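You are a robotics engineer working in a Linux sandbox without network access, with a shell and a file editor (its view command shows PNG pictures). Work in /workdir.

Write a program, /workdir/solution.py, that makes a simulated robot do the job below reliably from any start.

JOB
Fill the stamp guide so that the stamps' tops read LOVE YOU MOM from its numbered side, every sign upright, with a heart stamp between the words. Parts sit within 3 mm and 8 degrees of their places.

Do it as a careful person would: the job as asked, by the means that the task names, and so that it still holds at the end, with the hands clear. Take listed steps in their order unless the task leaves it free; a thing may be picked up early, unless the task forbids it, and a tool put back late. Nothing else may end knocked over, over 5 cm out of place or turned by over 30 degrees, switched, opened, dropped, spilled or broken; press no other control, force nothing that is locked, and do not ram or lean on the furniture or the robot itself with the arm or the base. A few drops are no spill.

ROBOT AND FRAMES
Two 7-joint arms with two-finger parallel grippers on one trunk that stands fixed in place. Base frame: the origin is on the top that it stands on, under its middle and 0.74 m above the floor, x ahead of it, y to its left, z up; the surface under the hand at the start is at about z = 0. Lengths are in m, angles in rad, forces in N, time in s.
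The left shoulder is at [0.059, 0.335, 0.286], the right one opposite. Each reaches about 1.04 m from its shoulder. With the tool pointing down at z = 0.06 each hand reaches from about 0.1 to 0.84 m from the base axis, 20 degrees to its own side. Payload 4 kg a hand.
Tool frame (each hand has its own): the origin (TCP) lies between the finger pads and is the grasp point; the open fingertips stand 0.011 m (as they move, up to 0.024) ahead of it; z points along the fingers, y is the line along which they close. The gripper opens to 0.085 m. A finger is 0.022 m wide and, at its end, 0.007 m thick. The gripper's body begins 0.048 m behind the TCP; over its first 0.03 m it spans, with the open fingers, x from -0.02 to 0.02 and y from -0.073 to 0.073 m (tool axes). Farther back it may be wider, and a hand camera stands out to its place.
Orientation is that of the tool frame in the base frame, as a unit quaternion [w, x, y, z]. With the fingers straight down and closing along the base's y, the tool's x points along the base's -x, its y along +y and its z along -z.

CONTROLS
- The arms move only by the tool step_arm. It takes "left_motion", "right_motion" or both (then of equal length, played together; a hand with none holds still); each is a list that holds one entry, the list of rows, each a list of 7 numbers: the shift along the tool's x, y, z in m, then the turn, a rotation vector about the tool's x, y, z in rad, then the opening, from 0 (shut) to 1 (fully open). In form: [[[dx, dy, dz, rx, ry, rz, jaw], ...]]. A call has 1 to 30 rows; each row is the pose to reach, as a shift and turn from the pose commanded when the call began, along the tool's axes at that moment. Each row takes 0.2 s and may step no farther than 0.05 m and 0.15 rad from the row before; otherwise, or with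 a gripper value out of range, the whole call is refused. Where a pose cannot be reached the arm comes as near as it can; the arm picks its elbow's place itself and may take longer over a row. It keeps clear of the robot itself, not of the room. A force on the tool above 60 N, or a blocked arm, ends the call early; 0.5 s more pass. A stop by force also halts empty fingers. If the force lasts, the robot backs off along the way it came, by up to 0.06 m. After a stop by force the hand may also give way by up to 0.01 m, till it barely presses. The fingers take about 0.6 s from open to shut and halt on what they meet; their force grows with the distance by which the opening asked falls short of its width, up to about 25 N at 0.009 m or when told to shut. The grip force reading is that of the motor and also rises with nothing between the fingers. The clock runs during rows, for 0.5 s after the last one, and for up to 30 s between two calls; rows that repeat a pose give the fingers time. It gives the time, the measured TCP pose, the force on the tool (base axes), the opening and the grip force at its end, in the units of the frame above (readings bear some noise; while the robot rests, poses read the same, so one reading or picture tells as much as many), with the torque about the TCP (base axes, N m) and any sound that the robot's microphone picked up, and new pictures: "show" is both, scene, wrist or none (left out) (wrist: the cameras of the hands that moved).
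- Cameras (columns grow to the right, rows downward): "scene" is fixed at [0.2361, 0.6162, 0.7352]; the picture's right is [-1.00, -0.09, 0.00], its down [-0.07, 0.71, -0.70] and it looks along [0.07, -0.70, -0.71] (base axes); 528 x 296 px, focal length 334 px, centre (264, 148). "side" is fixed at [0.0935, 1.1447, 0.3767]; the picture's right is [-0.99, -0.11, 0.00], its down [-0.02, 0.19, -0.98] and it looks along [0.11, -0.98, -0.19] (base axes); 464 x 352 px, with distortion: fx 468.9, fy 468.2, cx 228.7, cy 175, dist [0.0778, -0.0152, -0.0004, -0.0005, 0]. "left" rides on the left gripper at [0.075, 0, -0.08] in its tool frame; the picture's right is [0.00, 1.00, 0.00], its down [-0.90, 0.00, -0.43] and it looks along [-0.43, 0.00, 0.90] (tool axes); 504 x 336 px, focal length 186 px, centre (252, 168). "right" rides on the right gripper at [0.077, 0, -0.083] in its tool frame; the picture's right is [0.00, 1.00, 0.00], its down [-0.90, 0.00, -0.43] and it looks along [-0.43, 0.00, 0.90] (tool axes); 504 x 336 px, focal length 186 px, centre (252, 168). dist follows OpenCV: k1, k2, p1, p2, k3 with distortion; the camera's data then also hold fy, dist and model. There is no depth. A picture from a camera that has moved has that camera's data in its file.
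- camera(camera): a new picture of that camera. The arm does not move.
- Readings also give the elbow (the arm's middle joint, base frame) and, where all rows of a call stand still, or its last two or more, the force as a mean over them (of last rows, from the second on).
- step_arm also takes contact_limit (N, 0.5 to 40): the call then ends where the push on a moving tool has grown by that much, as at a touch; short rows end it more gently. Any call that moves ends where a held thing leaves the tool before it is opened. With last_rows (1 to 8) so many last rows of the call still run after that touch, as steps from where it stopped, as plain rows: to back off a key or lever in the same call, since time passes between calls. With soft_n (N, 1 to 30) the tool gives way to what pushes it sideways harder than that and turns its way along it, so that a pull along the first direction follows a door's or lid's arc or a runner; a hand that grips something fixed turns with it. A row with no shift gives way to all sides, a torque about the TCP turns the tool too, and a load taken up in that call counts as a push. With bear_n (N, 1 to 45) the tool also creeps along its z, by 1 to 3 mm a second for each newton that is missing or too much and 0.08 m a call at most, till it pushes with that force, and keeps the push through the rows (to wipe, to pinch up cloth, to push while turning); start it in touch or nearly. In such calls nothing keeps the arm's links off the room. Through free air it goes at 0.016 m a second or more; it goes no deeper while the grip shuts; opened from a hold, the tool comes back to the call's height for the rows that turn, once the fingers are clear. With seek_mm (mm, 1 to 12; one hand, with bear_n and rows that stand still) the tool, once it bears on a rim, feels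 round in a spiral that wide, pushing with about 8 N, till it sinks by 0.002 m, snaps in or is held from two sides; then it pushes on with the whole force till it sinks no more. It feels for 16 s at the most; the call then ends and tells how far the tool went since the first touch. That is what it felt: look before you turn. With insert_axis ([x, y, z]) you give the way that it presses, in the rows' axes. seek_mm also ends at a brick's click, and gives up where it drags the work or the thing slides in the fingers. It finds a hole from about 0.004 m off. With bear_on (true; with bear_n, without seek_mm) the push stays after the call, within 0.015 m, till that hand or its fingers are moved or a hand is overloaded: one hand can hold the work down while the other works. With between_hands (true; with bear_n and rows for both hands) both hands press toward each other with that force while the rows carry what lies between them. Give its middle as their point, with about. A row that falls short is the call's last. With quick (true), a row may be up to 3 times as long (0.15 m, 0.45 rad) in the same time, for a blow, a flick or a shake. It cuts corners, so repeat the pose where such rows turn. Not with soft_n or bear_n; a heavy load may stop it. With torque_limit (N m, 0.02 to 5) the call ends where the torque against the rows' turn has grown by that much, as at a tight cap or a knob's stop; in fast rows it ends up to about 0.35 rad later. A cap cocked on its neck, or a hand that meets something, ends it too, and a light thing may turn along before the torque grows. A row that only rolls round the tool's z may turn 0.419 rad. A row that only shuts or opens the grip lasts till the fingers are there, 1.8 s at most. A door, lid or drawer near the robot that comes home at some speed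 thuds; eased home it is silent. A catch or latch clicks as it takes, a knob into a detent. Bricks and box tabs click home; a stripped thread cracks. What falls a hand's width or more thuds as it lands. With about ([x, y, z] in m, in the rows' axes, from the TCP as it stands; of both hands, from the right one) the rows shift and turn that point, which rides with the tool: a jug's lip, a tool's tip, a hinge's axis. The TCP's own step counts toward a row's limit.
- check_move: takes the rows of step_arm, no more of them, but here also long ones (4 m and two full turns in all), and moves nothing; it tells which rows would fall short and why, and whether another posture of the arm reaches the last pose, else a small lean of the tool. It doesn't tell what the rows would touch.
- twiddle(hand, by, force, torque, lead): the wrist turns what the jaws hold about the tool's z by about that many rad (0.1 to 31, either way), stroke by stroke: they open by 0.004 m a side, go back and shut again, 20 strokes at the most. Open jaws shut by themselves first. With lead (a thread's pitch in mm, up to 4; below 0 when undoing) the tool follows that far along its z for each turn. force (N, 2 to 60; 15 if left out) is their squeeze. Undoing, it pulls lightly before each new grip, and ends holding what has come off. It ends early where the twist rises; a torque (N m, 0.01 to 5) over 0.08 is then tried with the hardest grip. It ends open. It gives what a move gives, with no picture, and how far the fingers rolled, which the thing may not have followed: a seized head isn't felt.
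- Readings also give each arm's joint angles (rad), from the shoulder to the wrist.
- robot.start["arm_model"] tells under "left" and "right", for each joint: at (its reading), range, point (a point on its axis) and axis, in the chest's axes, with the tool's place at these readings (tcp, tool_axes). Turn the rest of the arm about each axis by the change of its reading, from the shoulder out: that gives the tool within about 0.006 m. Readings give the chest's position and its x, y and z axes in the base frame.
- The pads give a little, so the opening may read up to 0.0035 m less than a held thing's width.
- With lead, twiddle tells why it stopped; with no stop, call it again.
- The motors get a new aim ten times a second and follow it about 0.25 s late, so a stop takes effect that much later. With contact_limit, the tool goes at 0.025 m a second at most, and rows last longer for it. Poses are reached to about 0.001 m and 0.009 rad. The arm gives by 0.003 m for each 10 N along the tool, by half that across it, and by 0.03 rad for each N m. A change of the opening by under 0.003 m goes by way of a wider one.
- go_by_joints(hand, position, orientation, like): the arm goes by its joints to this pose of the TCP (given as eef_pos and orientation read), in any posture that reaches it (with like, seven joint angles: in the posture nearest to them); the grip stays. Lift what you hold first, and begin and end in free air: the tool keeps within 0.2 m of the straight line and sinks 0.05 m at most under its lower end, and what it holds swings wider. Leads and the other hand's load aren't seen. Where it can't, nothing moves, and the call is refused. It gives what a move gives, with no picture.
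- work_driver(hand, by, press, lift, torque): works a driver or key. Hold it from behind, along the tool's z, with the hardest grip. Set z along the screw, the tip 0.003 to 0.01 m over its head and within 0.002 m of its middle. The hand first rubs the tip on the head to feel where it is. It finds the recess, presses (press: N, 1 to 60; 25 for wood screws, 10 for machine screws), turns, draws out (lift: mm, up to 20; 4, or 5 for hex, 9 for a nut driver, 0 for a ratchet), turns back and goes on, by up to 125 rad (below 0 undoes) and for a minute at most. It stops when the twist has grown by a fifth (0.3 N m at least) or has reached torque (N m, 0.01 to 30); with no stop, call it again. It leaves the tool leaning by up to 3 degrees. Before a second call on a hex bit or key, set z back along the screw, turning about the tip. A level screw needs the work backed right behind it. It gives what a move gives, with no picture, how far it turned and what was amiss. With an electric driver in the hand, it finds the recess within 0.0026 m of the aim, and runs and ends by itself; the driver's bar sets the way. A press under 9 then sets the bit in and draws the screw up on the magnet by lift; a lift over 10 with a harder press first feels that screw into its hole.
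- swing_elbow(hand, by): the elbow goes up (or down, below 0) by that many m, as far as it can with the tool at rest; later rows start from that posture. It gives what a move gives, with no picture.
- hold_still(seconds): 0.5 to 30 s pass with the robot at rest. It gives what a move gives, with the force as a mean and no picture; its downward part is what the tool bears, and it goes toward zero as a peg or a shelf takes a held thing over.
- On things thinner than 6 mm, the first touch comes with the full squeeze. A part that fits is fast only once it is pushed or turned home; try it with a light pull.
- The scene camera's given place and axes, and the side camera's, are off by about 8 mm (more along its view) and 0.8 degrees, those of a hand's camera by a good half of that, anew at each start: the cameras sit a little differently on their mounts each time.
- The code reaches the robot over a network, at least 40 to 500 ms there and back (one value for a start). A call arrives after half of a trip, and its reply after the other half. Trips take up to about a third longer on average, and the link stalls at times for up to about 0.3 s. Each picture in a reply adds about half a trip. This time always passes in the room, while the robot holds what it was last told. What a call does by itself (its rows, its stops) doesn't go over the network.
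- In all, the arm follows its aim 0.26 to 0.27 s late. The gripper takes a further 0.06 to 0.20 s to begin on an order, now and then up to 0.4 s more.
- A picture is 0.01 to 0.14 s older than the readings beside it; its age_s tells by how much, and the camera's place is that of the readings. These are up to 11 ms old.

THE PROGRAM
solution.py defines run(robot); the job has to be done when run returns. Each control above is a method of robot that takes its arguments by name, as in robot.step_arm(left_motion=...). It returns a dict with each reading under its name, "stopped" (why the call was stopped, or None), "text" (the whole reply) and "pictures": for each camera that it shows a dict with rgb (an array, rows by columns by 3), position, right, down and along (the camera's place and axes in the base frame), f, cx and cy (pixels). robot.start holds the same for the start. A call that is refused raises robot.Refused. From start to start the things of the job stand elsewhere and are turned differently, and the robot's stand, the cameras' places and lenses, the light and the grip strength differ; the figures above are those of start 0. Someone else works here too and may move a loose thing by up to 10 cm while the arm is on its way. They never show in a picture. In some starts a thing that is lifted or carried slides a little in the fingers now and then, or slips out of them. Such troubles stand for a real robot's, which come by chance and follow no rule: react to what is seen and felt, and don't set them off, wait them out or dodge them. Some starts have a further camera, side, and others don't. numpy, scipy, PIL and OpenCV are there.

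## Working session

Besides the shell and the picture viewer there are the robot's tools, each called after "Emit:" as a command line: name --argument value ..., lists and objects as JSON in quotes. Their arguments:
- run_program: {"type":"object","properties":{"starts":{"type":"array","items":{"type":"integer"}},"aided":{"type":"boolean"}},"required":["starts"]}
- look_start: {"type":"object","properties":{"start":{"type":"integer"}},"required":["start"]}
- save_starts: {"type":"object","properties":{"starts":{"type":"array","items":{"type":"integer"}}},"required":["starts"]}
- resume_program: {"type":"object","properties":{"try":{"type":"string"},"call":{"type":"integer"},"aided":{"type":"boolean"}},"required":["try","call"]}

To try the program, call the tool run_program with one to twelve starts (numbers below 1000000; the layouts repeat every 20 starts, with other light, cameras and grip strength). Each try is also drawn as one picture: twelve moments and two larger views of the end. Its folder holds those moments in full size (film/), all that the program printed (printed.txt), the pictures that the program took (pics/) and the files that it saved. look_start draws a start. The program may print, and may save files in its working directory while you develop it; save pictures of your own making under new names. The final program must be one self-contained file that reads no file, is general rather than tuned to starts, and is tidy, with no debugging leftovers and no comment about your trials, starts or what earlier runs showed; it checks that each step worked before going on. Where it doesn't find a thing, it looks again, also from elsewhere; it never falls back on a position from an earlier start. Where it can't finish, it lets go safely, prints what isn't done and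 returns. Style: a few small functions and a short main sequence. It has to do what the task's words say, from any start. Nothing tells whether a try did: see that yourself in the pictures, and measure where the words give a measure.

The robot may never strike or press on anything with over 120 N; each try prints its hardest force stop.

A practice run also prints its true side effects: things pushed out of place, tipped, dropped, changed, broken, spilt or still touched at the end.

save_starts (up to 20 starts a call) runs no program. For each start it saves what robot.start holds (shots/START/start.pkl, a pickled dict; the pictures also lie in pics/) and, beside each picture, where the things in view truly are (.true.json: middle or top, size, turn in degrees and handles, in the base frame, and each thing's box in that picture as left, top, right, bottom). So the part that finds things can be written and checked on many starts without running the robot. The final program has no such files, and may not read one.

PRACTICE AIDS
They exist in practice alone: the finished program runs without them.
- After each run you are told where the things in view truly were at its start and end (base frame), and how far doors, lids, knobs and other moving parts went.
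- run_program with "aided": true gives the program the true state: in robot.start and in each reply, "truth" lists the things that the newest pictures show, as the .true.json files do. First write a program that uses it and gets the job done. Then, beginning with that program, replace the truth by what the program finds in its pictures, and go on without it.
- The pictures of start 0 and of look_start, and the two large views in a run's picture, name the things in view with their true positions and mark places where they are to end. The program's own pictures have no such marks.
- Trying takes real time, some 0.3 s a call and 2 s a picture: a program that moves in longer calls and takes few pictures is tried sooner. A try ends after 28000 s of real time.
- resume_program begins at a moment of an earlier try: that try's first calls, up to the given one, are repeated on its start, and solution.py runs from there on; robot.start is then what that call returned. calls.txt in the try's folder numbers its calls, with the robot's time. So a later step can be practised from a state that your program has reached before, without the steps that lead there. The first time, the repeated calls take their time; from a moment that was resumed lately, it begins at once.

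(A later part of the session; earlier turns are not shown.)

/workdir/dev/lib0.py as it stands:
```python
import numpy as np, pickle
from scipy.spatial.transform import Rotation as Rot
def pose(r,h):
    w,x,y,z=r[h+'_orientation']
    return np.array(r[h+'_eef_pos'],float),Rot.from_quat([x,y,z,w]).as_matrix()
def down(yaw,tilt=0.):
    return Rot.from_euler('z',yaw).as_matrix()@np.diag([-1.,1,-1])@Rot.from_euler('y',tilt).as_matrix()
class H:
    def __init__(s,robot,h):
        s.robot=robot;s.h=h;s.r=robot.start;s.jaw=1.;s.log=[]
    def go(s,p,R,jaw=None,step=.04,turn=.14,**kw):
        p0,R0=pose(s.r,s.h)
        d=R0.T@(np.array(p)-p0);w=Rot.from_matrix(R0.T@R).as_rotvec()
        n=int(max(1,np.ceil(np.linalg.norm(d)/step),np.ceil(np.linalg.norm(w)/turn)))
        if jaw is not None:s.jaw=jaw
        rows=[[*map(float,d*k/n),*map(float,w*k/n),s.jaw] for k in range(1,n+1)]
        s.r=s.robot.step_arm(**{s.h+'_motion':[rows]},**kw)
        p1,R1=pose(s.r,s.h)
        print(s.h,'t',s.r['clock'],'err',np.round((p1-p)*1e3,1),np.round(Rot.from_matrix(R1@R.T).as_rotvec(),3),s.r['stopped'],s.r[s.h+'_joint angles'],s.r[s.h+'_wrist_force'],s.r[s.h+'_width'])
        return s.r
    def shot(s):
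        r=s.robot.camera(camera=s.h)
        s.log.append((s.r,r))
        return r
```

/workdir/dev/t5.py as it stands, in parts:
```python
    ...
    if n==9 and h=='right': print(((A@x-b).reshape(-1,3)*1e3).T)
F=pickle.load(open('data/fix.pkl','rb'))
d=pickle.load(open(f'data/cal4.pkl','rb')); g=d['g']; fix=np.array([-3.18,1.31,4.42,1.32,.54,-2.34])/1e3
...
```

View /workdir/dev/a.png

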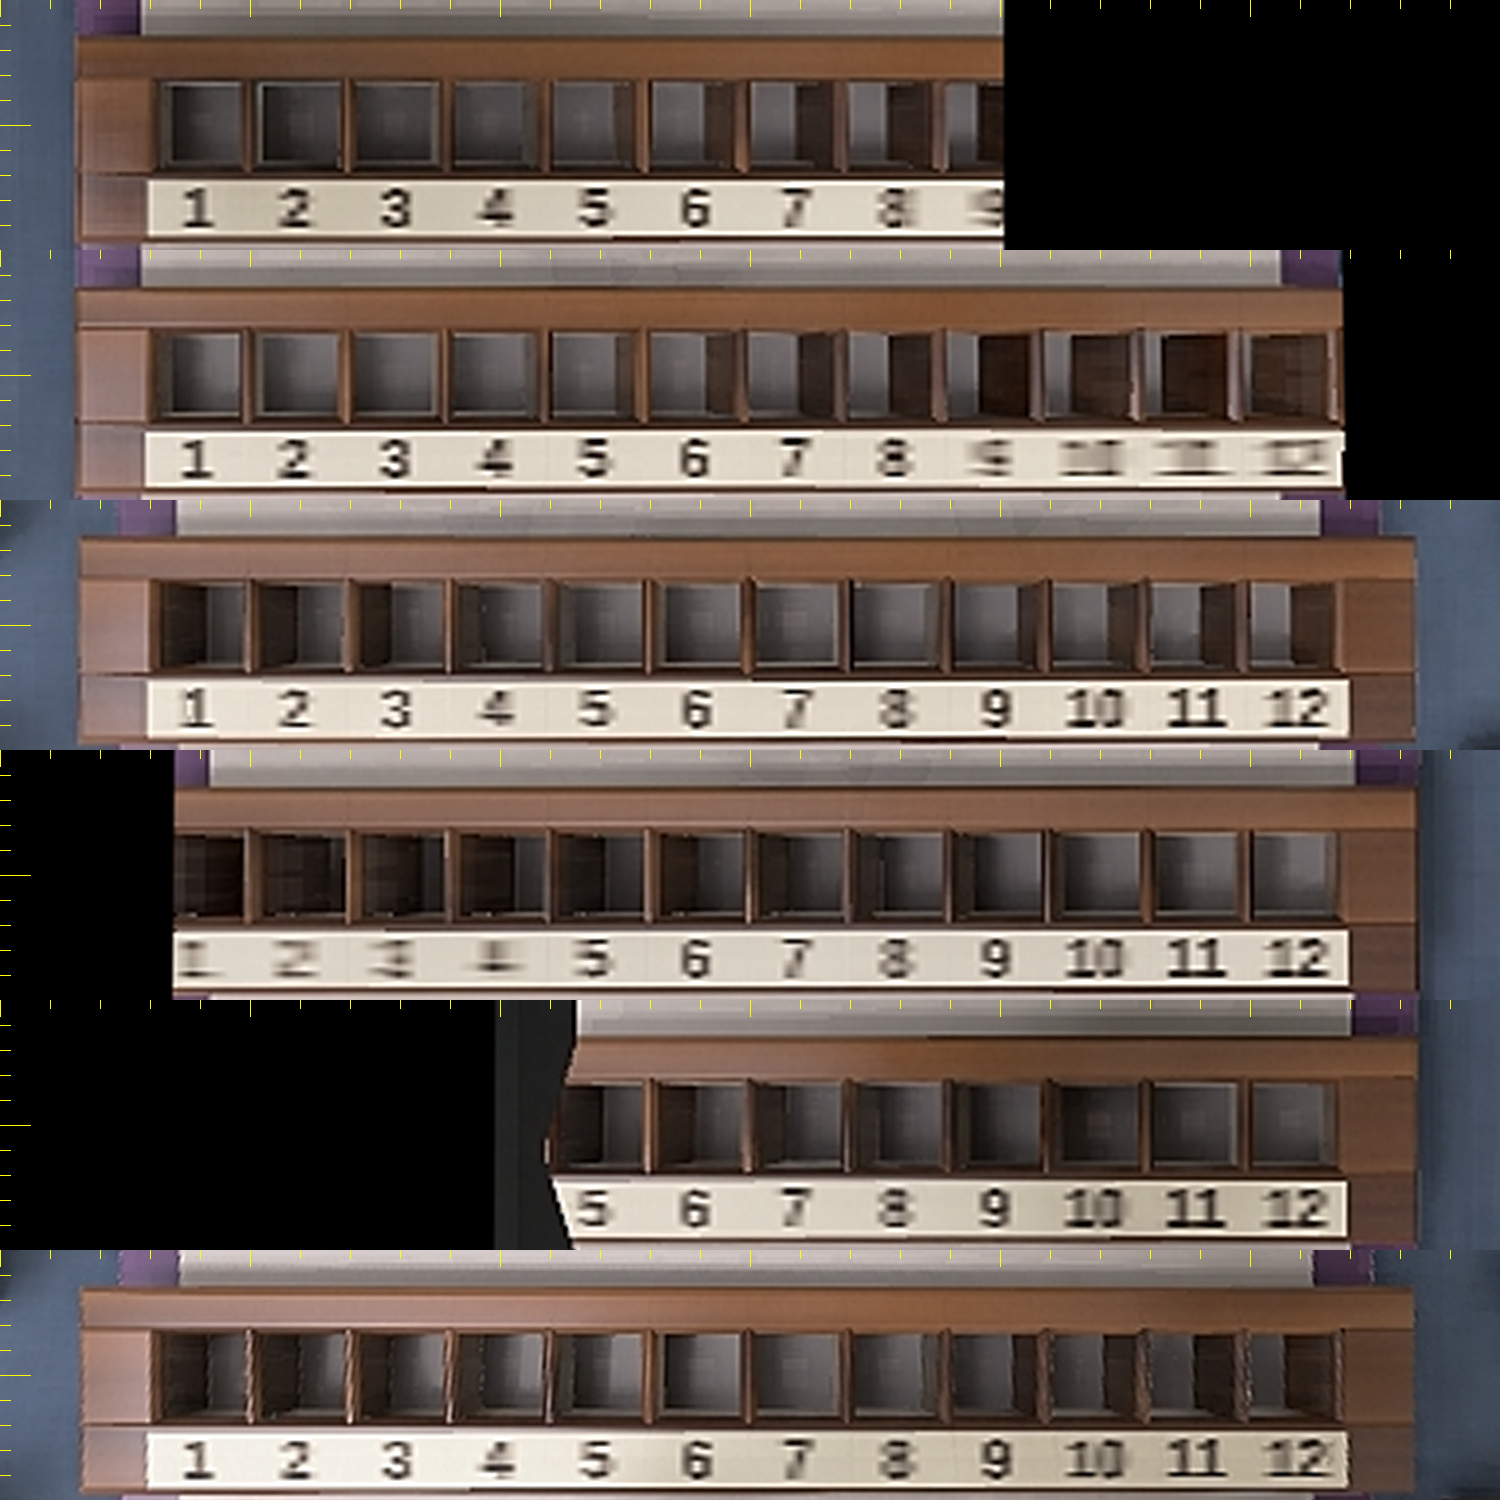

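```bash
cd /workdir; mkdir -p src; cat > src/a_head.py <<'E'
"""Fills the stamp guide so that it reads LOVE YOU MOM, with a heart between the words."""
import functools
import itertools
from dataclasses import dataclass

import cv2
import numpy as np
from scipy import ndimage
from scipy.optimize import least_squares
from scipy.spatial.transform import Rotation

HEART = "*"
PHRASE = HEART.join(["LOVE", "YOU", "MOM"])

# The things, in m. In a stamp's or the guide's own axes, x is the way of reading and y is "up" on the page.
MAT_Z, RIM_Z, FLOOR_Z = 0.008, 0.0332, 0.012
WIDTH, LENGTH, PITCH = 0.016, 0.038, 0.020
TOP_Z = MAT_Z + LENGTH
STRIP_END, STRIP_NEAR, STRIP_FAR = 0.120, -0.0111, -0.0222

# The robot, in m.
SHOULDER = np.array([0.059, 0.335, 0.286])
WRIST, REACH = 0.31, (0.258, 0.71)
TIPS, GRIP_DEPTH = 0.0235, 0.013
TRAVEL_Z = 0.115
UP = np.array([0.0, 0.0, 1.0])
DOWNWARD = np.diag([-1.0, 1.0, -1.0])

# Pen strokes of the signs as x, y, x, y, ... in mm from the middle of a stamp's top; the heart is filled.
PEN, UNDERLINE = 1.6, ((-5.45, -6.35), (5.45, -5.15))
SIGNS = {
    "L": [(-2.5, 5.6, -2.5, -2.5, 3, -2.5)],
    "O": [(0, 5.7, 2.4, 5, 3.5, 3.5, 3.9, 1.3, 3.2, -1.1, 1.8, -2.3, 0, -2.6, -1.8, -2.3, -3.2, -1.1,
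           -3.9, 1.3, -3.5, 3.5, -2.4, 5, 0, 5.7)],
    "V": [(-3.5, 5.7, 0, -3.1, 3.5, 5.7)],
    "E": [(3.1, 5.6, -2.8, 5.6, -2.8, -2.5, 3.3, -2.5), (-2.8, 1.6, 2.7, 1.6)],
    "Y": [(-3.3, 5.7, -0.2, 0.8, 2.9, 5.7), (-0.2, 0.8, -0.2, -2.6)],
    "U": [(-3.2, 5.6, -3.2, -0.7, -2, -2.1, 0, -2.6, 2, -2.1, 3.1, -0.7, 3.1, 5.6)],
    "M": [(-4.2, -2.6, -4.2, 5.7, -3, 5.7, 0, -2.6, 3, 5.7, 4.2, 5.7, 4.2, -2.6)],
    "A": [(-3.7, -2.7, 0, 6.3, 3.7, -2.7), (-2.2, 0, 2.2, 0)],
    "D": [(-3.3, -2.5, -3.3, 5.6, 0.7, 5.6, 2.9, 4.1, 3.5, 1.4, 2.7, -1.2, 0.7, -2.5, -3.3, -2.5)],
    "N": [(-3.3, -2.7, -3.3, 5.7, -2.6, 5.7, 2.5, -2.7, 3.2, -2.7, 3.2, 5.7)],
    "R": [(-3.2, -2.6, -3.2, 5.6, 2.2, 5.6, 3.5, 3.3, 1.7, 1.1, -3.2, 1.1), (0.7, 1, 3.3, -2.7)],
    "S": [(2.9, 4.6, 1.2, 5.6, -1.2, 5.6, -2.8, 4.5, -2.4, 2.5, 2.9, 0.8, 3.3, -1.2, 1.8, -2.5, -1.2, -2.5,
           -3.1, -1.3)],
    "T": [(-3.1, 5.6, 3.5, 5.6), (0.2, 5.6, 0.2, -2.6)],
    HEART: [(0, 4, 1.7, 5.7, 4.2, 5.6, 5.8, 3.5, 5.2, 1, 1, -2.7, 0, -4.1, -1, -2.7, -5.2, 1, -5.8, 3.5,
             -4.2, 5.6, -1.7, 5.7)],
}


class Trouble(Exception):
    """A step did not work."""


def turn(vector):
    return Rotation.from_rotvec(vector).as_matrix()


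def wrap(angle):
    return (angle + np.pi) % (2 * np.pi) - np.pi


def at_height(point, z):
    return np.array([point[0], point[1], z])


def apart(a, b):
    """The level distance between two points."""
    return float(np.hypot(a[0] - b[0], a[1] - b[1]))


def lattice(xs, ys):
    """Points of the plane z = 0, with a row for each y and a column for each x."""
    x, y = np.meshgrid(xs, ys)
    return np.stack([x, y, np.zeros_like(x)], -1)


def span(half, step):
    return np.arange(-round(half / step), round(half / step) + 1) * step


@dataclass(eq=False)
class Thing:
    """A stamp or the guide: the middle of its top, and its axes as columns."""
    top: np.ndarray
    axes: np.ndarray
    sign: str = ""
    match: float = 0.0

    @property
    def yaw(self):
        return float(np.arctan2(-self.axes[0, 1], self.axes[1, 1]))

    def point(self, local):
        return self.top + np.asarray(local) @ self.axes.T


E
cat > src/b_see.py <<'E'
# ---------------------------------------------------------------- seeing

def camera_axes(picture):
    return np.array([picture["right"], picture["down"], picture["along"]], float).T


class View:
    """A hand camera's picture. The mount is the camera's shift from the TCP and its turn, in its given axes."""

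    def __init__(self, picture, tcp, mount):
        self.rgb = cv2.GaussianBlur(np.asarray(picture["rgb"], np.float32), (0, 0), 0.6)
        self.gray = ndimage.spline_filter(self.rgb @ [0.15, 0.6, 0.25])
        self.focal, self.centre = picture["f"], np.array([picture["cx"], picture["cy"]]) - 0.5
        self.tcp, self.given_axes = tcp, camera_axes(picture)
        self.remount(mount)

    def remount(self, mount):
        self.eye = self.tcp + self.given_axes @ mount[:3]
        self.axes = self.given_axes @ turn(mount[3:])

    def project(self, points):
        local = (points - self.eye) @ self.axes
        return self.focal * local[..., :2] / np.maximum(local[..., 2:], 1e-3) + self.centre

    def shows(self, points, margin=2):
        pixels = self.project(points)
        return ((pixels > margin) & (pixels < np.array(self.gray.shape[::-1]) - 1 - margin)).all(-1)

    def brightness(self, points):
        pixels = self.project(points)
        return ndimage.map_coordinates(self.gray, [pixels[..., 1], pixels[..., 0]], prefilter=False, mode="nearest")

    def colours(self, points):
        return cv2.remap(self.rgb, self.project(points).astype(np.float32), None, cv2.INTER_LINEAR,
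                         borderMode=cv2.BORDER_REPLICATE)

    def blur_at(self, point):
        """How blurred the picture is at this point, in mm."""
        return round(float(800 * np.linalg.norm(point - self.eye) / self.focal), 1)


FACE = lattice(span(0.0095, 0.0005), span(0.0095, 0.0005)).reshape(-1, 3)
DISC = np.argwhere(np.linalg.norm(lattice(span(7, 1), span(7, 1)), axis=-1) < 7.3) - 7


@functools.cache
def draw_sign(sign):
    """The ink on a stamp's top: 26 mm square at 20 px a mm."""
    def pixels(mm):
        return np.round(np.reshape(mm, (-1, 2)) * 20 + 260).astype(np.int32)
    ink = np.zeros((521, 521), np.float32)
    strokes = [pixels(stroke) for stroke in SIGNS[sign]]
    if sign == HEART:
        cv2.fillPoly(ink, strokes, 1)
    else:
        cv2.polylines(ink, strokes, False, 1, round(PEN * 20))
    return cv2.rectangle(ink, *pixels(UNDERLINE).tolist(), 1, -1)


@functools.cache
def face_model(sign, blur):
    """Orthonormal layers that add up to a top's look at the FACE points: blank top, its four surrounds, ink."""
    x, y = np.meshgrid(span(13, 0.05), span(13, 0.05))
    top = np.maximum(abs(x), abs(y)) < 500 * WIDTH
    layers = [top, *(~top & (a > abs(b)) for a, b in ((x, y), (-x, y), (y, x), (-y, x))), draw_sign(sign)]
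    layers = [cv2.GaussianBlur(np.float32(layer), (0, 0), 20 * blur)[70:-70:10, 70:-70:10] for layer in layers]
    basis, weights = np.linalg.qr(np.reshape(layers, (len(layers), -1)).T.astype(float))
    return basis * np.sign(np.diag(weights))


def normalised(rows):
    rows = rows - rows.mean(-1, keepdims=True)
    return rows / (np.linalg.norm(rows, axis=-1, keepdims=True) + 1e-6)


@functools.cache
def turned_signs():
    """The look of each sign at the DISC points, turned in steps of ten degrees."""
    looks = []
    for sign in SIGNS:
        ink = cv2.GaussianBlur(draw_sign(sign), (0, 0), 18)
        for yaw in np.radians(np.arange(0, 360, 10)):
            local = DISC[:, ::-1] @ turn(yaw * UP)[:2, :2]
            looks.append(-ndimage.map_coordinates(ink, local.T[::-1] * 20 + 260, order=1))
    return normalised(np.array(looks))


def fit_top(view, guess, freedoms=np.eye(6)[[0, 1, 5]]):
    """Shifts and turns a stamp, along the given freedoms in its own axes, till its top fits the picture."""
    model = face_model(guess.sign, view.blur_at(guess.top))

    def moved(steps):
        change = steps @ freedoms
        return Thing(guess.point(change[:3] / 1000), guess.axes @ turn(change[3:] / 8), guess.sign)

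    def misfit(steps):
        seen = view.brightness(moved(steps).point(FACE))
        parts = seen @ model
        return (seen - model @ parts) / max(-parts[-1], 1.0)

    fit = least_squares(misfit, np.zeros(len(freedoms)), ftol=1e-4, xtol=1e-3, max_nfev=15)
    stamp = moved(fit.x)
    stamp.match = float(1 / np.sqrt(1 + 2 * fit.cost))
    return stamp


def find_tops(view, plane, half, least=0.88):
    """The stamps whose tops lie in a square of this plane."""
    points = plane.point(lattice(span(half, 0.001), span(half, 0.001)))
    colours = view.colours(points)
    gray = cv2.GaussianBlur(colours @ np.float32([0.15, 0.6, 0.25]), (0, 0), 0.5)
    blank = cv2.morphologyEx(gray, cv2.MORPH_CLOSE, np.ones((9, 9)))
    likely = cv2.blur(blank - gray, (11, 11)) > 0.06 * blank
    likely &= cv2.blur(colours[..., 0] - 0.9 * colours[..., 2], (11, 11)) > 0
    likely &= view.shows(points, 8) & (np.linalg.norm(points - view.eye, axis=-1) < 0.3)
    cells = np.argwhere(likely[7:-7, 7:-7]) + 7
    patches = gray[cells[:, :1] + DISC[:, 0], cells[:, 1:] + DISC[:, 1]]
    scores = (normalised(patches) @ turned_signs().T).reshape(len(cells), len(SIGNS), 36)
    best, stamps = scores.max((1, 2)), []
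    while len(best) and best.max() > 0.7:
        peak = best.argmax()
        best[np.linalg.norm(cells - cells[peak], axis=1) < 13] = 0
        guesses = [Thing(points[tuple(cells[peak])], plane.axes @ turn(np.radians(10 * row.argmax()) * UP), sign)
                   for sign, row in zip(SIGNS, scores[peak]) if row.max() > scores[peak].max() - 0.07]
        stamps.append(max((fit_top(view, guess) for guess in guesses), key=lambda stamp: stamp.match))
    return [stamp for stamp in stamps if stamp.match > least and view.shows(stamp.point(FACE)).all()]


def find_standing(view, z=TOP_Z):
    return find_tops(view, Thing(at_height(view.eye, z), np.eye(3)), 0.22)


def draw_guide():
    """The guide on its mat as it looks from above, at 2 mm a px."""
    x, y = np.meshgrid(span(0.15, 0.002), span(0.056, 0.002))
    look = np.full((*x.shape, 3), (80, 100, 130), np.float32)
    for end, low, high, colour in ((0.132, -0.042, 0.042, (110, 70, 130)), (0.121, -0.038, 0.038, (195, 190, 190)),
                                   (0.134, -0.023, 0.018, (130, 85, 55)), (0.119, -0.009, 0.009, (75, 60, 55)),
                                   (STRIP_END, STRIP_FAR, STRIP_NEAR, (205, 200, 180))):
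        look[(abs(x) < end) & (y > low) & (y < high)] = colour
    return cv2.GaussianBlur(look, (0, 0), 1)


def spot_guide(view):
    """The rough place of the guide, if the picture shows it."""
    look, best = draw_guide(), Thing(np.zeros(3), np.eye(3))
    square = lattice(span(0.4, 0.002), span(0.4, 0.002))
    for yaw in np.radians(np.arange(0, 360, 3)):
        points = at_height(view.eye, RIM_Z) + square @ turn(yaw * UP).T
        _, score, _, (column, row) = cv2.minMaxLoc(cv2.matchTemplate(view.colours(points), look, cv2.TM_CCOEFF_NORMED))
        if score > best.match:
            best = Thing(points[row + look.shape[0] // 2, column + look.shape[1] // 2], turn(yaw * UP), match=score)
    return best if best.match > 0.55 else None


def edge_offsets(view, points, outward, reach):
    """How far outward of each point the picture falls most steeply from light to dark."""
    steps = span(reach, 0.0001)
    profiles = view.brightness(points[:, None] + steps[:, None] * outward)
    return steps[ndimage.gaussian_filter1d(profiles, 3, order=1, mode="nearest").argmin(1)]


def fit_guide(view, guide):
    """The exact place of the guide from the edges of its number strip, or None if they don't fit."""
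    along, across = span(0.11, 0.005), np.linspace(STRIP_FAR + 0.002, STRIP_NEAR - 0.002, 7)
    for reach in (0.007, 0.003, 0.002):
        side = edge_offsets(view, guide.point(lattice(along, [STRIP_NEAR])[0]), guide.axes[:, 1], reach)
        first, last = (np.median(edge_offsets(view, guide.point(lattice([way * STRIP_END], across)[:, 0]),
                                              way * guide.axes[:, 0], reach)) for way in (-1, 1))
        line = least_squares(lambda ab: ab[0] + ab[1] * along - side, [np.median(side), 0], loss="cauchy", f_scale=3e-4,
                             x_scale=[1e-3, 1e-2], gtol=1e-14)
        guide = Thing(guide.point([(last - first) / 2, line.x[0], 0]), guide.axes @ turn(line.x[1] * UP))
    log("guide", guide.top, np.degrees(guide.yaw), "len", (first + last) * 1e3, "res", np.median(abs(line.fun)) * 1e3)  #DEV
    return guide if abs(first + last) < 0.002 and np.median(abs(line.fun)) < 0.0004 else None


def solve_mount(views, mount):
    """The camera mount under which all views agree on where the stamps stand."""
    marks, sightings = [], []
    for view in views:
        for stamp in find_standing(view):
            same = [i for i, mark in enumerate(marks) if mark.sign == stamp.sign and apart(mark.top, stamp.top) < 0.03]
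            sightings.append((view, same[0] if same else len(marks), view.project(stamp.top)))
            marks += [] if same else [stamp]

    def misfit(x):
        for view in views:
            view.remount(x[:6])
        tops = np.c_[x[7:].reshape(-1, 2), np.full(len(marks), x[6])]
        errors = [view.project(tops[i]) - pixel for view, i, pixel in sightings]
        return np.concatenate([(x[:6] - mount) * 10, [(x[6] - TOP_Z) * 1000], *errors])

    fit = least_squares(misfit, np.concatenate([mount, [TOP_Z], *(mark.top[:2] for mark in marks)]),
                        loss="soft_l1", f_scale=0.3, x_scale=0.001)
    fit = least_squares(misfit, fit.x, loss="cauchy", f_scale=0.5, x_scale=0.001)
    log("mount", (fit.x[:6] - mount) * 1e3, "z", fit.x[6], len(marks), len(sightings), "rms", np.sqrt(np.mean(fit.fun ** 2)))  #DEV
    if len(sightings) - len(marks) < 10 or np.median(abs(fit.fun)) > 0.4:
        raise Trouble("the hand camera's views do not agree")
    return fit.x[:6]


E
cat > dev/build.py <<'E'
import glob,sys,re
src=''.join(open(f).read() for f in sorted(glob.glob('/workdir/src/[a-y]_*.py')))
mode=sys.argv[1] if len(sys.argv)>1 else 'lib'
tail=open('/workdir/src/z_dev.py').read()
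open('/workdir/dev/sol.py','w').write(src+tail)
if mode=='final':
    open('/workdir/solution.py','w').write(''.join(l for l in src.splitlines(True) if '#DEV' not in l).rstrip()+'\n')
elif mode=='dev':
    open('/workdir/solution.py','w').write(src+(open(sys.argv[2]).read() if len(sys.argv)>2 else '')+tail)
E
cat > src/z_dev.py <<'E'

import pickle, traceback, time
np.set_printoptions(precision=4, suppress=True, linewidth=200)
_LOG, _REC = [None], []
def log(*a):
    if _LOG[0]: print(f"[{len(_REC)}]", *[round(float(x), 4) if isinstance(x, (float, np.floating)) else x for x in a], file=_LOG[0], flush=True)
class _Rec:
    def __init__(s, r): s._r = r; s.start = r.start; s.Refused = r.Refused
    def __getattr__(s, n):
        def f(**k):
            r = getattr(s._r, n)(**k); _REC.append((n, k, r))
            extra = [l for l in r["text"].split("\n") if not l.startswith(("left_", "right_", "clock", "chest", "left joints", "right joints", "every row"))]
            if extra or r["stopped"]: log("  ##", n, r["stopped"], [e for e in extra if not e.startswith("stopped")])
            return r
        return f
_run = globals().get("run")
def run(robot):
    _LOG[0] = open("log.txt", "w"); t0 = time.process_time()
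    try: _run(_Rec(robot))
    except Exception: log(traceback.format_exc()); print(traceback.format_exc()[-300:])
    log("cpu", time.process_time() - t0)
    pickle.dump((robot.start, _REC), open("rec.pkl", "wb"))
E
python3 dev/build.py; cat > dev/t6.py <<'E'
import sys,time; sys.path.insert(0,'dev')
import sol; from sol import *
sol._LOG[0]=sys.stdout
for n in (2,4,6,9):
  d=pickle.load(open(f'data/cal{n}.pkl','rb'))
  for h in('left','right'):
    r,s=d[h][0]; p=s['pictures'][h]; m0=np.r_[camera_axes(p).T@(p['position']-r[h+'_eef_pos']),0,0,0]
    V=[View(s['pictures'][h],np.array(r[h+'_eef_pos']),m0) for r,s in d[h]]
    t=time.time(); S=[find_tops(v,Thing(at_height(v.eye,TOP_Z),np.eye(3)),.22,.7) for v in V[:3]]; print(n,h,time.time()-t,d['g'])
    for s in S[:1]: print('  ',' '.join(f'{a.sign}{a.match:.2f}' for a in s))
    m=solve_mount([V[i] for i in (0,2,4,5)],m0); m2=solve_mount(V[:12],m0)
    for v in V: v.remount(m)
    for v in (V[0],V[2],V[14]): print('  ',' '.join(f'{a.sign}{a.match:.2f}' for a in find_tops(v,Thing(at_height(v.eye,TOP_Z),np.eye(3)),.22,.7)))
    for i in (14,18):
        t=time.time(); g=spot_guide(V[i]); print('  spot',g.top,g.match,round(time.time()-t,1),end=' '); fit_guide(V[i],g)
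E
export OMP_NUM_THREADS=1 OPENBLAS_NUM_THREADS=1; python3 dev/t6.py
```

```text
2 left 5.316028356552124 (0.35, 0.037000000000000005)
   *0.95 *0.92 O0.86 O0.88 V0.89 M0.82 N0.76 A0.85 L0.86 E0.75 E0.79 S0.77 E0.79 E0.82 L0.80 E0.75 E0.73 S0.77 L0.78 E0.76 S0.78 L0.74 E0.72 L0.72 E0.77 L0.73 E0.74 A0.74 E0.75
[0] mount [-4.0359  0.8346  0.5257 -0.2131 -0.6976 -0.1066] z 0.046 3 4 rms 0.0109Traceback (most recent call last):
  File "/workdir/dev/t6.py", line 11, in <module>
    m=solve_mount([V[i] for i in (0,2,4,5)],m0); m2=solve_mount(V[:12],m0)
  File "/workdir/dev/sol.py", line 296, in solve_mount
    raise Trouble("the hand camera's views do not agree")
sol.Trouble: the hand camera's views do not agree
```

```bash
cd /workdir; cat > dev/t7.py <<'E'
import sys,time; sys.path.insert(0,'dev')
import sol; from sol import *
F=pickle.load(open('data/fix.pkl','rb')); ims=[]
for n,h in ((2,'left'),(4,'left'),(9,'left'),(6,'right')):
    d=pickle.load(open(f'data/cal{n}.pkl','rb'))
    r,s=d[h][0]; p=s['pictures'][h]; m0=np.r_[camera_axes(p).T@(p['position']-r[h+'_eef_pos']),0,0,0]
    m=m0+F[n,h][0][:6]*[1,1,1,0,0,0]
    v=View(p,np.array(r[h+'_eef_pos']),m); S=find_tops(v,Thing(at_height(v.eye,TOP_Z),np.eye(3)),.22,.7)
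    im=cv2.resize(p['rgb'][:220],None,fx=1.5,fy=1.5,interpolation=cv2.INTER_CUBIC)
    for a in S: cv2.putText(im,f'{a.sign}{a.match*100:.0f}',tuple((v.project(a.top)*1.5+[-12,-12]).astype(int).tolist()),0,.4,(0,255,0))
    ims.append(im)
    for pre in (.6,.9):
      v.gray=ndimage.spline_filter(cv2.GaussianBlur(np.float32(p['rgb']),(0,0),pre)@[.15,.6,.25])
      for k in (600,800,1000,1200):
        v.blur_at=lambda point:round(float(k * np.linalg.norm(point - v.eye) / v.focal), 1)
        sc=[fit_top(v,a).match for a in S]; print(n,h,pre,k,np.round(sc[:14],2))
cv2.imwrite('dev/a.png',np.vstack([np.hstack(ims[:2]),np.hstack(ims[2:])])[...,::-1])
E
export OMP_NUM_THREADS=1 OPENBLAS_NUM_THREADS=1; python3 dev/t7.py
```

```text
2 left 0.6 600 [0.97 0.98 0.96 0.93 0.94 0.81 0.94 0.82 0.94 0.72 0.71 0.68 0.71 0.73]
2 left 0.6 800 [0.95 0.97 0.92 0.89 0.92 0.79 0.91 0.82 0.89 0.79 0.76 0.73 0.75 0.79]
2 left 0.6 1000 [0.93 0.95 0.84 0.84 0.87 0.76 0.88 0.8  0.84 0.81 0.76 0.73 0.77 0.8 ]
2 left 0.6 1200 [0.89 0.92 0.79 0.79 0.83 0.73 0.82 0.75 0.77 0.81 0.74 0.72 0.76 0.79]
2 left 0.9 600 [0.97 0.96 0.98 0.97 0.93 0.78 0.88 0.81 0.97 0.72 0.72 0.69 0.71 0.74]
2 left 0.9 800 [0.98 0.99 0.97 0.96 0.95 0.8  0.95 0.83 0.96 0.8  0.78 0.76 0.77 0.81]
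2 left 0.9 1000 [0.97 0.99 0.92 0.93 0.95 0.8  0.96 0.84 0.93 0.83 0.79 0.77 0.79 0.83]
2 left 0.9 1200 [0.95 0.98 0.88 0.9  0.93 0.79 0.93 0.82 0.87 0.84 0.77 0.76 0.79 0.82]
4 left 0.6 600 [0.97 0.97 0.95 0.97 0.79 0.95 0.79 0.94 0.93 0.69 0.74 0.71 0.73 0.73]
4 left 0.6 800 [0.94 0.95 0.91 0.93 0.78 0.93 0.78 0.87 0.88 0.72 0.8  0.76 0.77 0.77]
4 left 0.6 1000 [0.91 0.93 0.86 0.89 0.76 0.87 0.75 0.82 0.83 0.73 0.83 0.76 0.77 0.77]
4 left 0.6 1200 [0.88 0.89 0.8  0.85 0.71 0.83 0.72 0.77 0.78 0.71 0.83 0.75 0.76 0.75]
4 left 0.9 600 [0.99 0.98 0.94 0.95 0.78 0.91 0.79 0.97 0.97 0.7  0.75 0.73 0.74 0.76]
4 left 0.9 800 [0.99 0.99 0.97 0.97 0.8  0.95 0.8  0.95 0.95 0.74 0.81 0.78 0.79 0.8 ]
4 left 0.9 1000 [0.98 0.98 0.95 0.96 0.8  0.96 0.79 0.91 0.92 0.76 0.84 0.79 0.8  0.81]
4 left 0.9 1200 [0.96 0.96 0.92 0.94 0.78 0.94 0.77 0.88 0.88 0.74 0.86 0.79 0.79 0.81]
9 left 0.6 600 [0.96 0.97 0.96 0.94 0.95 0.94 0.89 0.85 0.87 0.75 0.67 0.66 0.67 0.68]
9 left 0.6 800 [0.96 0.96 0.98 0.97 0.96 0.97 0.93 0.9  0.93 0.82 0.75 0.72 0.78 0.76]
9 left 0.6 1000 [0.93 0.93 0.98 0.97 0.94 0.96 0.94 0.91 0.94 0.84 0.78 0.76 0.82 0.78]
9 left 0.6 1200 [0.9  0.9  0.97 0.97 0.91 0.94 0.93 0.87 0.92 0.83 0.77 0.78 0.85 0.78]
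9 left 0.9 600 [0.94 0.94 0.93 0.92 0.93 0.89 0.82 0.8  0.8  0.75 0.68 0.66 0.66 0.68]
9 left 0.9 800 [0.97 0.97 0.97 0.96 0.97 0.96 0.9  0.88 0.88 0.82 0.76 0.72 0.77 0.76]
9 left 0.9 1000 [0.96 0.96 0.98 0.97 0.96 0.97 0.94 0.91 0.94 0.85 0.79 0.77 0.82 0.79]
9 left 0.9 1200 [0.94 0.93 0.98 0.98 0.94 0.96 0.94 0.91 0.94 0.84 0.79 0.79 0.84 0.79]
6 right 0.6 600 [0.96 0.92 0.95 0.91 0.94 0.96 0.95 0.93 0.94 0.68 0.66 0.71 0.71 0.63]
6 right 0.6 800 [0.91 0.9  0.92 0.89 0.92 0.91 0.92 0.91 0.92 0.73 0.71 0.8  0.76 0.71]
6 right 0.6 1000 [0.86 0.83 0.88 0.86 0.88 0.87 0.88 0.86 0.89 0.77 0.75 0.82 0.77 0.73]
6 right 0.6 1200 [0.81 0.78 0.82 0.82 0.83 0.82 0.83 0.79 0.85 0.77 0.77 0.82 0.77 0.74]
6 right 0.9 600 [0.98 0.88 0.9  0.83 0.92 0.95 0.96 0.9  0.9  0.69 0.66 0.71 0.71 0.64]
6 right 0.9 800 [0.97 0.93 0.95 0.9  0.94 0.95 0.95 0.93 0.95 0.76 0.73 0.8  0.76 0.73]
6 right 0.9 1000 [0.93 0.93 0.95 0.91 0.93 0.93 0.93 0.93 0.95 0.81 0.77 0.83 0.78 0.75]
6 right 0.9 1200 [0.89 0.9  0.92 0.91 0.9  0.89 0.9  0.9  0.93 0.82 0.8  0.83 0.79 0.76]
```

View /workdir/dev/a.png

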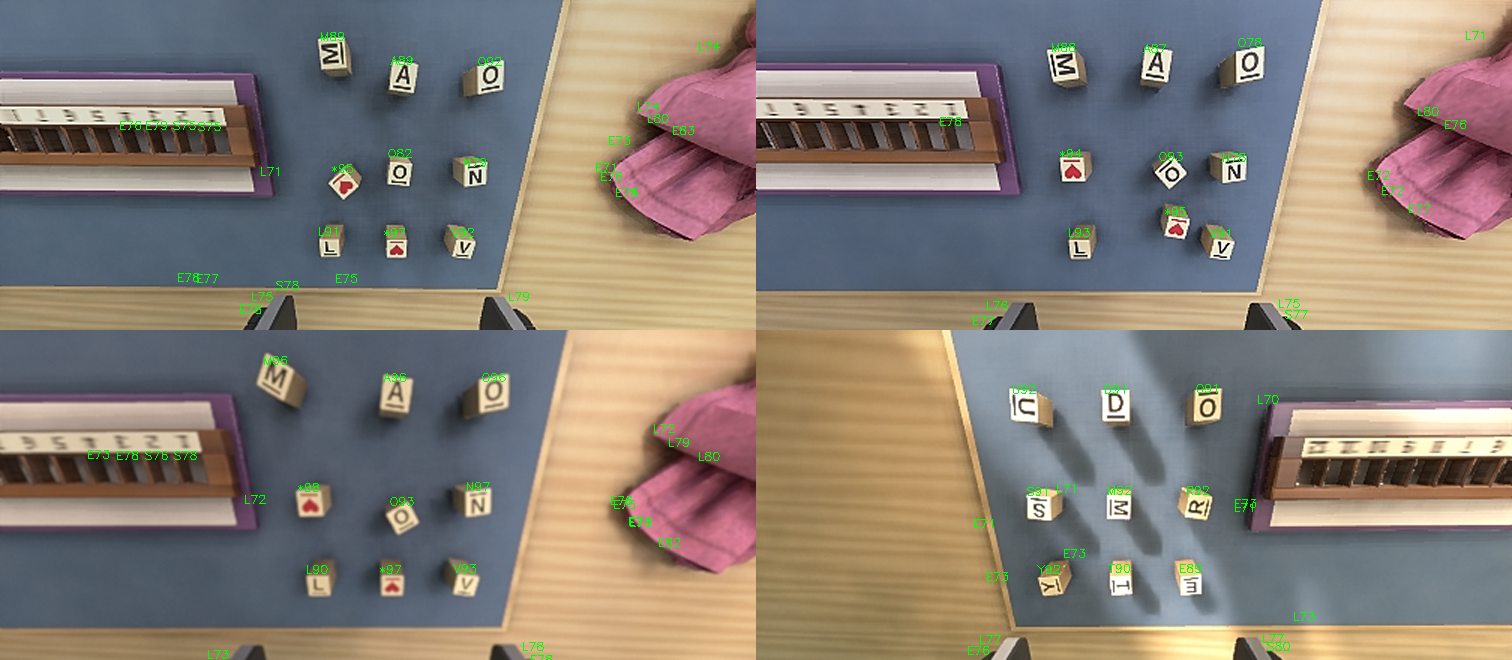

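```bash
cd /workdir; python3 - <<'E'
import re
f='src/b_see.py'; s=open(f).read()
s=s.replace('(0, 0), 0.6)','(0, 0), 0.9)')
a=s.index('\n    def blur_at'); b=s.index('\n\nFACE =')
s=s[:a]+s[b:]
a=s.index('@functools.cache\ndef face_model'); b=s.index('def normalised')
s=s[:a]+'''@functools.cache
def face_layers(sign):
    """The parts that add up to a top's look, at 4 px a mm: the blank top, what lies on its four sides, the ink."""
    x, y = np.meshgrid(span(13, 0.05), span(13, 0.05))
    top = np.maximum(abs(x), abs(y)) < 500 * WIDTH
    layers = [top, *(~top & (a > abs(b)) for a, b in ((x, y), (-x, y), (y, x), (-y, x))), draw_sign(sign)]
    return [cv2.blur(np.float32(layer), (5, 5))[::5, ::5] for layer in layers]


def face_model(view, stamp):
    """A stamp's layers at the FACE points, as columns, blurred as this view blurs them."""
    pixels = view.project(stamp.point(lattice(span(0.003, 0.00025), span(0.003, 0.00025)))) - view.project(stamp.top)
    kernel = np.exp(-(pixels ** 2).sum(-1) / (2 * BLUR ** 2))
    return np.array([cv2.filter2D(layer, -1, kernel / kernel.sum())[14:-14:2, 14:-14:2].ravel()
                     for layer in face_layers(stamp.sign)], float).T


'''+s[b:]
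s=s.replace('FACE = lattice','BLUR = 0.85\nFACE = lattice')
a=s.index('    model = face_model(guess.sign'); b=s.index('def find_tops')
s=s[:a]+'''    basis, mixing = np.linalg.qr(face_model(view, guess))

    def moved(steps):
        change = steps @ freedoms
        return Thing(guess.point(change[:3] / 1000), guess.axes @ turn(change[3:] / 8), guess.sign)

    def misfit(steps):
        seen = view.brightness(moved(steps).point(FACE))
        parts = seen @ basis
        return (seen - basis @ parts) / (abs(parts[-1]) + 1)

    fit = least_squares(misfit, np.zeros(len(freedoms)), ftol=1e-4, xtol=1e-3, max_nfev=15)
    stamp = moved(fit.x)
    blank, *sides, ink = np.linalg.solve(mixing, view.brightness(stamp.point(FACE)) @ basis)
    stamp.dbg = (-ink / blank, np.mean(sides) / blank)  #DEV
    if -ink > 0.25 * blank and np.mean(sides) < 0.9 * blank:
        stamp.match = float(1 / np.sqrt(1 + 2 * fit.cost))
    return stamp


'''+s[b:]
a=s.index('        peak = best.argmax()'); b=s.index('    return [stamp for stamp in stamps if')
s=s[:a]+'''        distances = np.linalg.norm(cells - cells[best.argmax()], axis=1)
        near, guesses = np.flatnonzero(distances < 4.5), []
        rivals = scores[near]
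        while len(guesses) < 4 and rivals.max() > best.max() - 0.08:
            cell, sign, step = np.unravel_index(rivals.argmax(), rivals.shape)
            rivals[:, sign, np.arange(step - 4, step + 5) % 36] = 0
            axes = plane.axes @ turn(np.radians(10 * step) * UP)
            guesses.append(Thing(points[tuple(cells[near[cell]])], axes, list(SIGNS)[sign]))
        stamps.append(max((fit_top(view, guess) for guess in guesses), key=lambda stamp: stamp.match))
        best[distances < (14 if stamps[-1].match > least else 5)] = 0
'''+s[b:]
s=s.replace("likely = cv2.blur(blank - gray, (11, 11)) > 0.06 * blank","likely = cv2.blur(blank - gray, (11, 11)) > 0.06 * blank\n    likely &= cv2.blur(blank, (11, 11)) > 1.05 * cv2.blur(blank, (41, 41))")
open(f,'w').write(s)
E
python3 dev/build.py; cat > dev/t7.py <<'E'
import sys,time; sys.path.insert(0,'dev')
import sol; from sol import *
for blur in (.7,.85,1.):
  sol.BLUR=blur; print('blur',blur)
  for n in (2,4,6,9):
   d=pickle.load(open(f'data/cal{n}.pkl','rb'))
   for h in('left','right'):
    T={tuple(t['centre']):t['yaw'] for hh in('left','right') for r,s in d[hh] for t in s['truth'] if t.get('size',[0])[0]==.016}
    r,s=d[h][0]; p=s['pictures'][h]; m0=np.r_[camera_axes(p).T@(p['position']-r[h+'_eef_pos']),0,0,0]
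    good=[];bad=[];t=time.time()
    for r,s in [d[h][i] for i in (0,2,5,12)]:
        v=View(s['pictures'][h],np.array(r[h+'_eef_pos']),m0)
        for a in find_tops(v,Thing(at_height(v.eye,TOP_Z),np.eye(3)),.22,.75):
            ok=any(apart(c,a.top)<.025 and abs(wrap(np.radians(y)-a.yaw))<.1 for c,y in T.items())
            (good if ok else bad).append((a.match,*a.dbg))
    good=np.array(good); print(n,h,round((time.time()-t)/4,1),len(good),np.percentile(good[:,0],[0,10,50]).round(2),'ink',good[:,1].min().round(2),'side',good[:,2].max().round(2),'bad',np.round(sorted(bad)[-2:],2).tolist())
E
export OMP_NUM_THREADS=1 OPENBLAS_NUM_THREADS=1; python3 dev/t7.py
```

```text
blur 0.7
2 left 1.1 25 [0.83 0.84 0.89] ink 0.53 side 0.52 bad [[0.76, 1.25, 0.83], [0.78, 1.3, 0.88]]
2 right 1.6 25 [0.87 0.88 0.9 ] ink 0.39 side 0.56 bad [[0.76, 1.11, 0.89]]
4 left 0.8 25 [0.95 0.97 0.97] ink 0.62 side 0.56 bad []
4 right 1.3 26 [0.79 0.86 0.91] ink 0.33 side 0.64 bad []
6 left 1.0 25 [0.87 0.9  0.93] ink 0.4 side 0.62 bad []
6 right 1.5 25 [0.89 0.92 0.95] ink 0.49 side 0.68 bad [[0.75, 1.24, 0.86]]
9 left 0.8 25 [0.78 0.84 0.88] ink 0.36 side 0.7 bad []
9 right 1.7 26 [0.79 0.83 0.86] ink 0.39 side 0.71 bad []
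blur 0.85
2 left 1.0 25 [0.84 0.86 0.91] ink 0.56 side 0.49 bad [[0.79, 1.31, 0.81], [0.81, 1.41, 0.83]]
2 right 1.5 25 [0.91 0.91 0.93] ink 0.46 side 0.53 bad [[0.76, 1.08, 0.84], [0.8, 1.24, 0.85]]
4 left 0.8 25 [0.96 0.97 0.98] ink 0.65 side 0.53 bad [[0.78, 1.33, 0.89]]
4 right 1.3 26 [0.83 0.9  0.94] ink 0.39 side 0.61 bad [[0.79, 1.2, 0.87]]
6 left 1.0 25 [0.9  0.93 0.95] ink 0.47 side 0.59 bad []
6 right 1.4 25 [0.91 0.94 0.96] ink 0.56 side 0.65 bad [[0.78, 1.38, 0.77], [0.79, 1.38, 0.82]]
9 left 0.8 25 [0.81 0.88 0.91] ink 0.43 side 0.68 bad [[0.85, 1.76, 0.89]]
9 right 1.7 26 [0.81 0.86 0.89] ink 0.46 side 0.68 bad [[0.79, 1.23, 0.88], [0.79, 1.34, 0.87]]
blur 1.0
2 left 1.0 25 [0.84 0.86 0.91] ink 0.59 side 0.47 bad [[0.81, 1.39, 0.88], [0.83, 1.48, 0.81]]
2 right 1.5 25 [0.91 0.92 0.94] ink 0.52 side 0.5 bad [[0.81, 1.29, 0.89], [0.81, 1.31, 0.82]]
4 left 0.9 25 [0.95 0.96 0.97] ink 0.68 side 0.5 bad [[0.8, 1.42, 0.86]]
4 right 1.4 26 [0.83 0.93 0.95] ink 0.44 side 0.59 bad [[0.76, 1.03, 0.86], [0.81, 1.27, 0.84]]
6 left 1.1 25 [0.91 0.94 0.96] ink 0.54 side 0.56 bad [[0.78, 0.35, 0.85]]
6 right 1.4 25 [0.91 0.94 0.96] ink 0.62 side 0.62 bad [[0.8, 1.47, 0.73], [0.82, 1.47, 0.79]]
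9 left 0.8 25 [0.83 0.89 0.93] ink 0.49 side 0.66 bad [[0.87, 1.88, 0.86]]
9 right 1.5 26 [0.83 0.87 0.91] ink 0.52 side 0.65 bad [[0.81, 1.41, 0.84], [0.81, 1.31, 0.85]]
```

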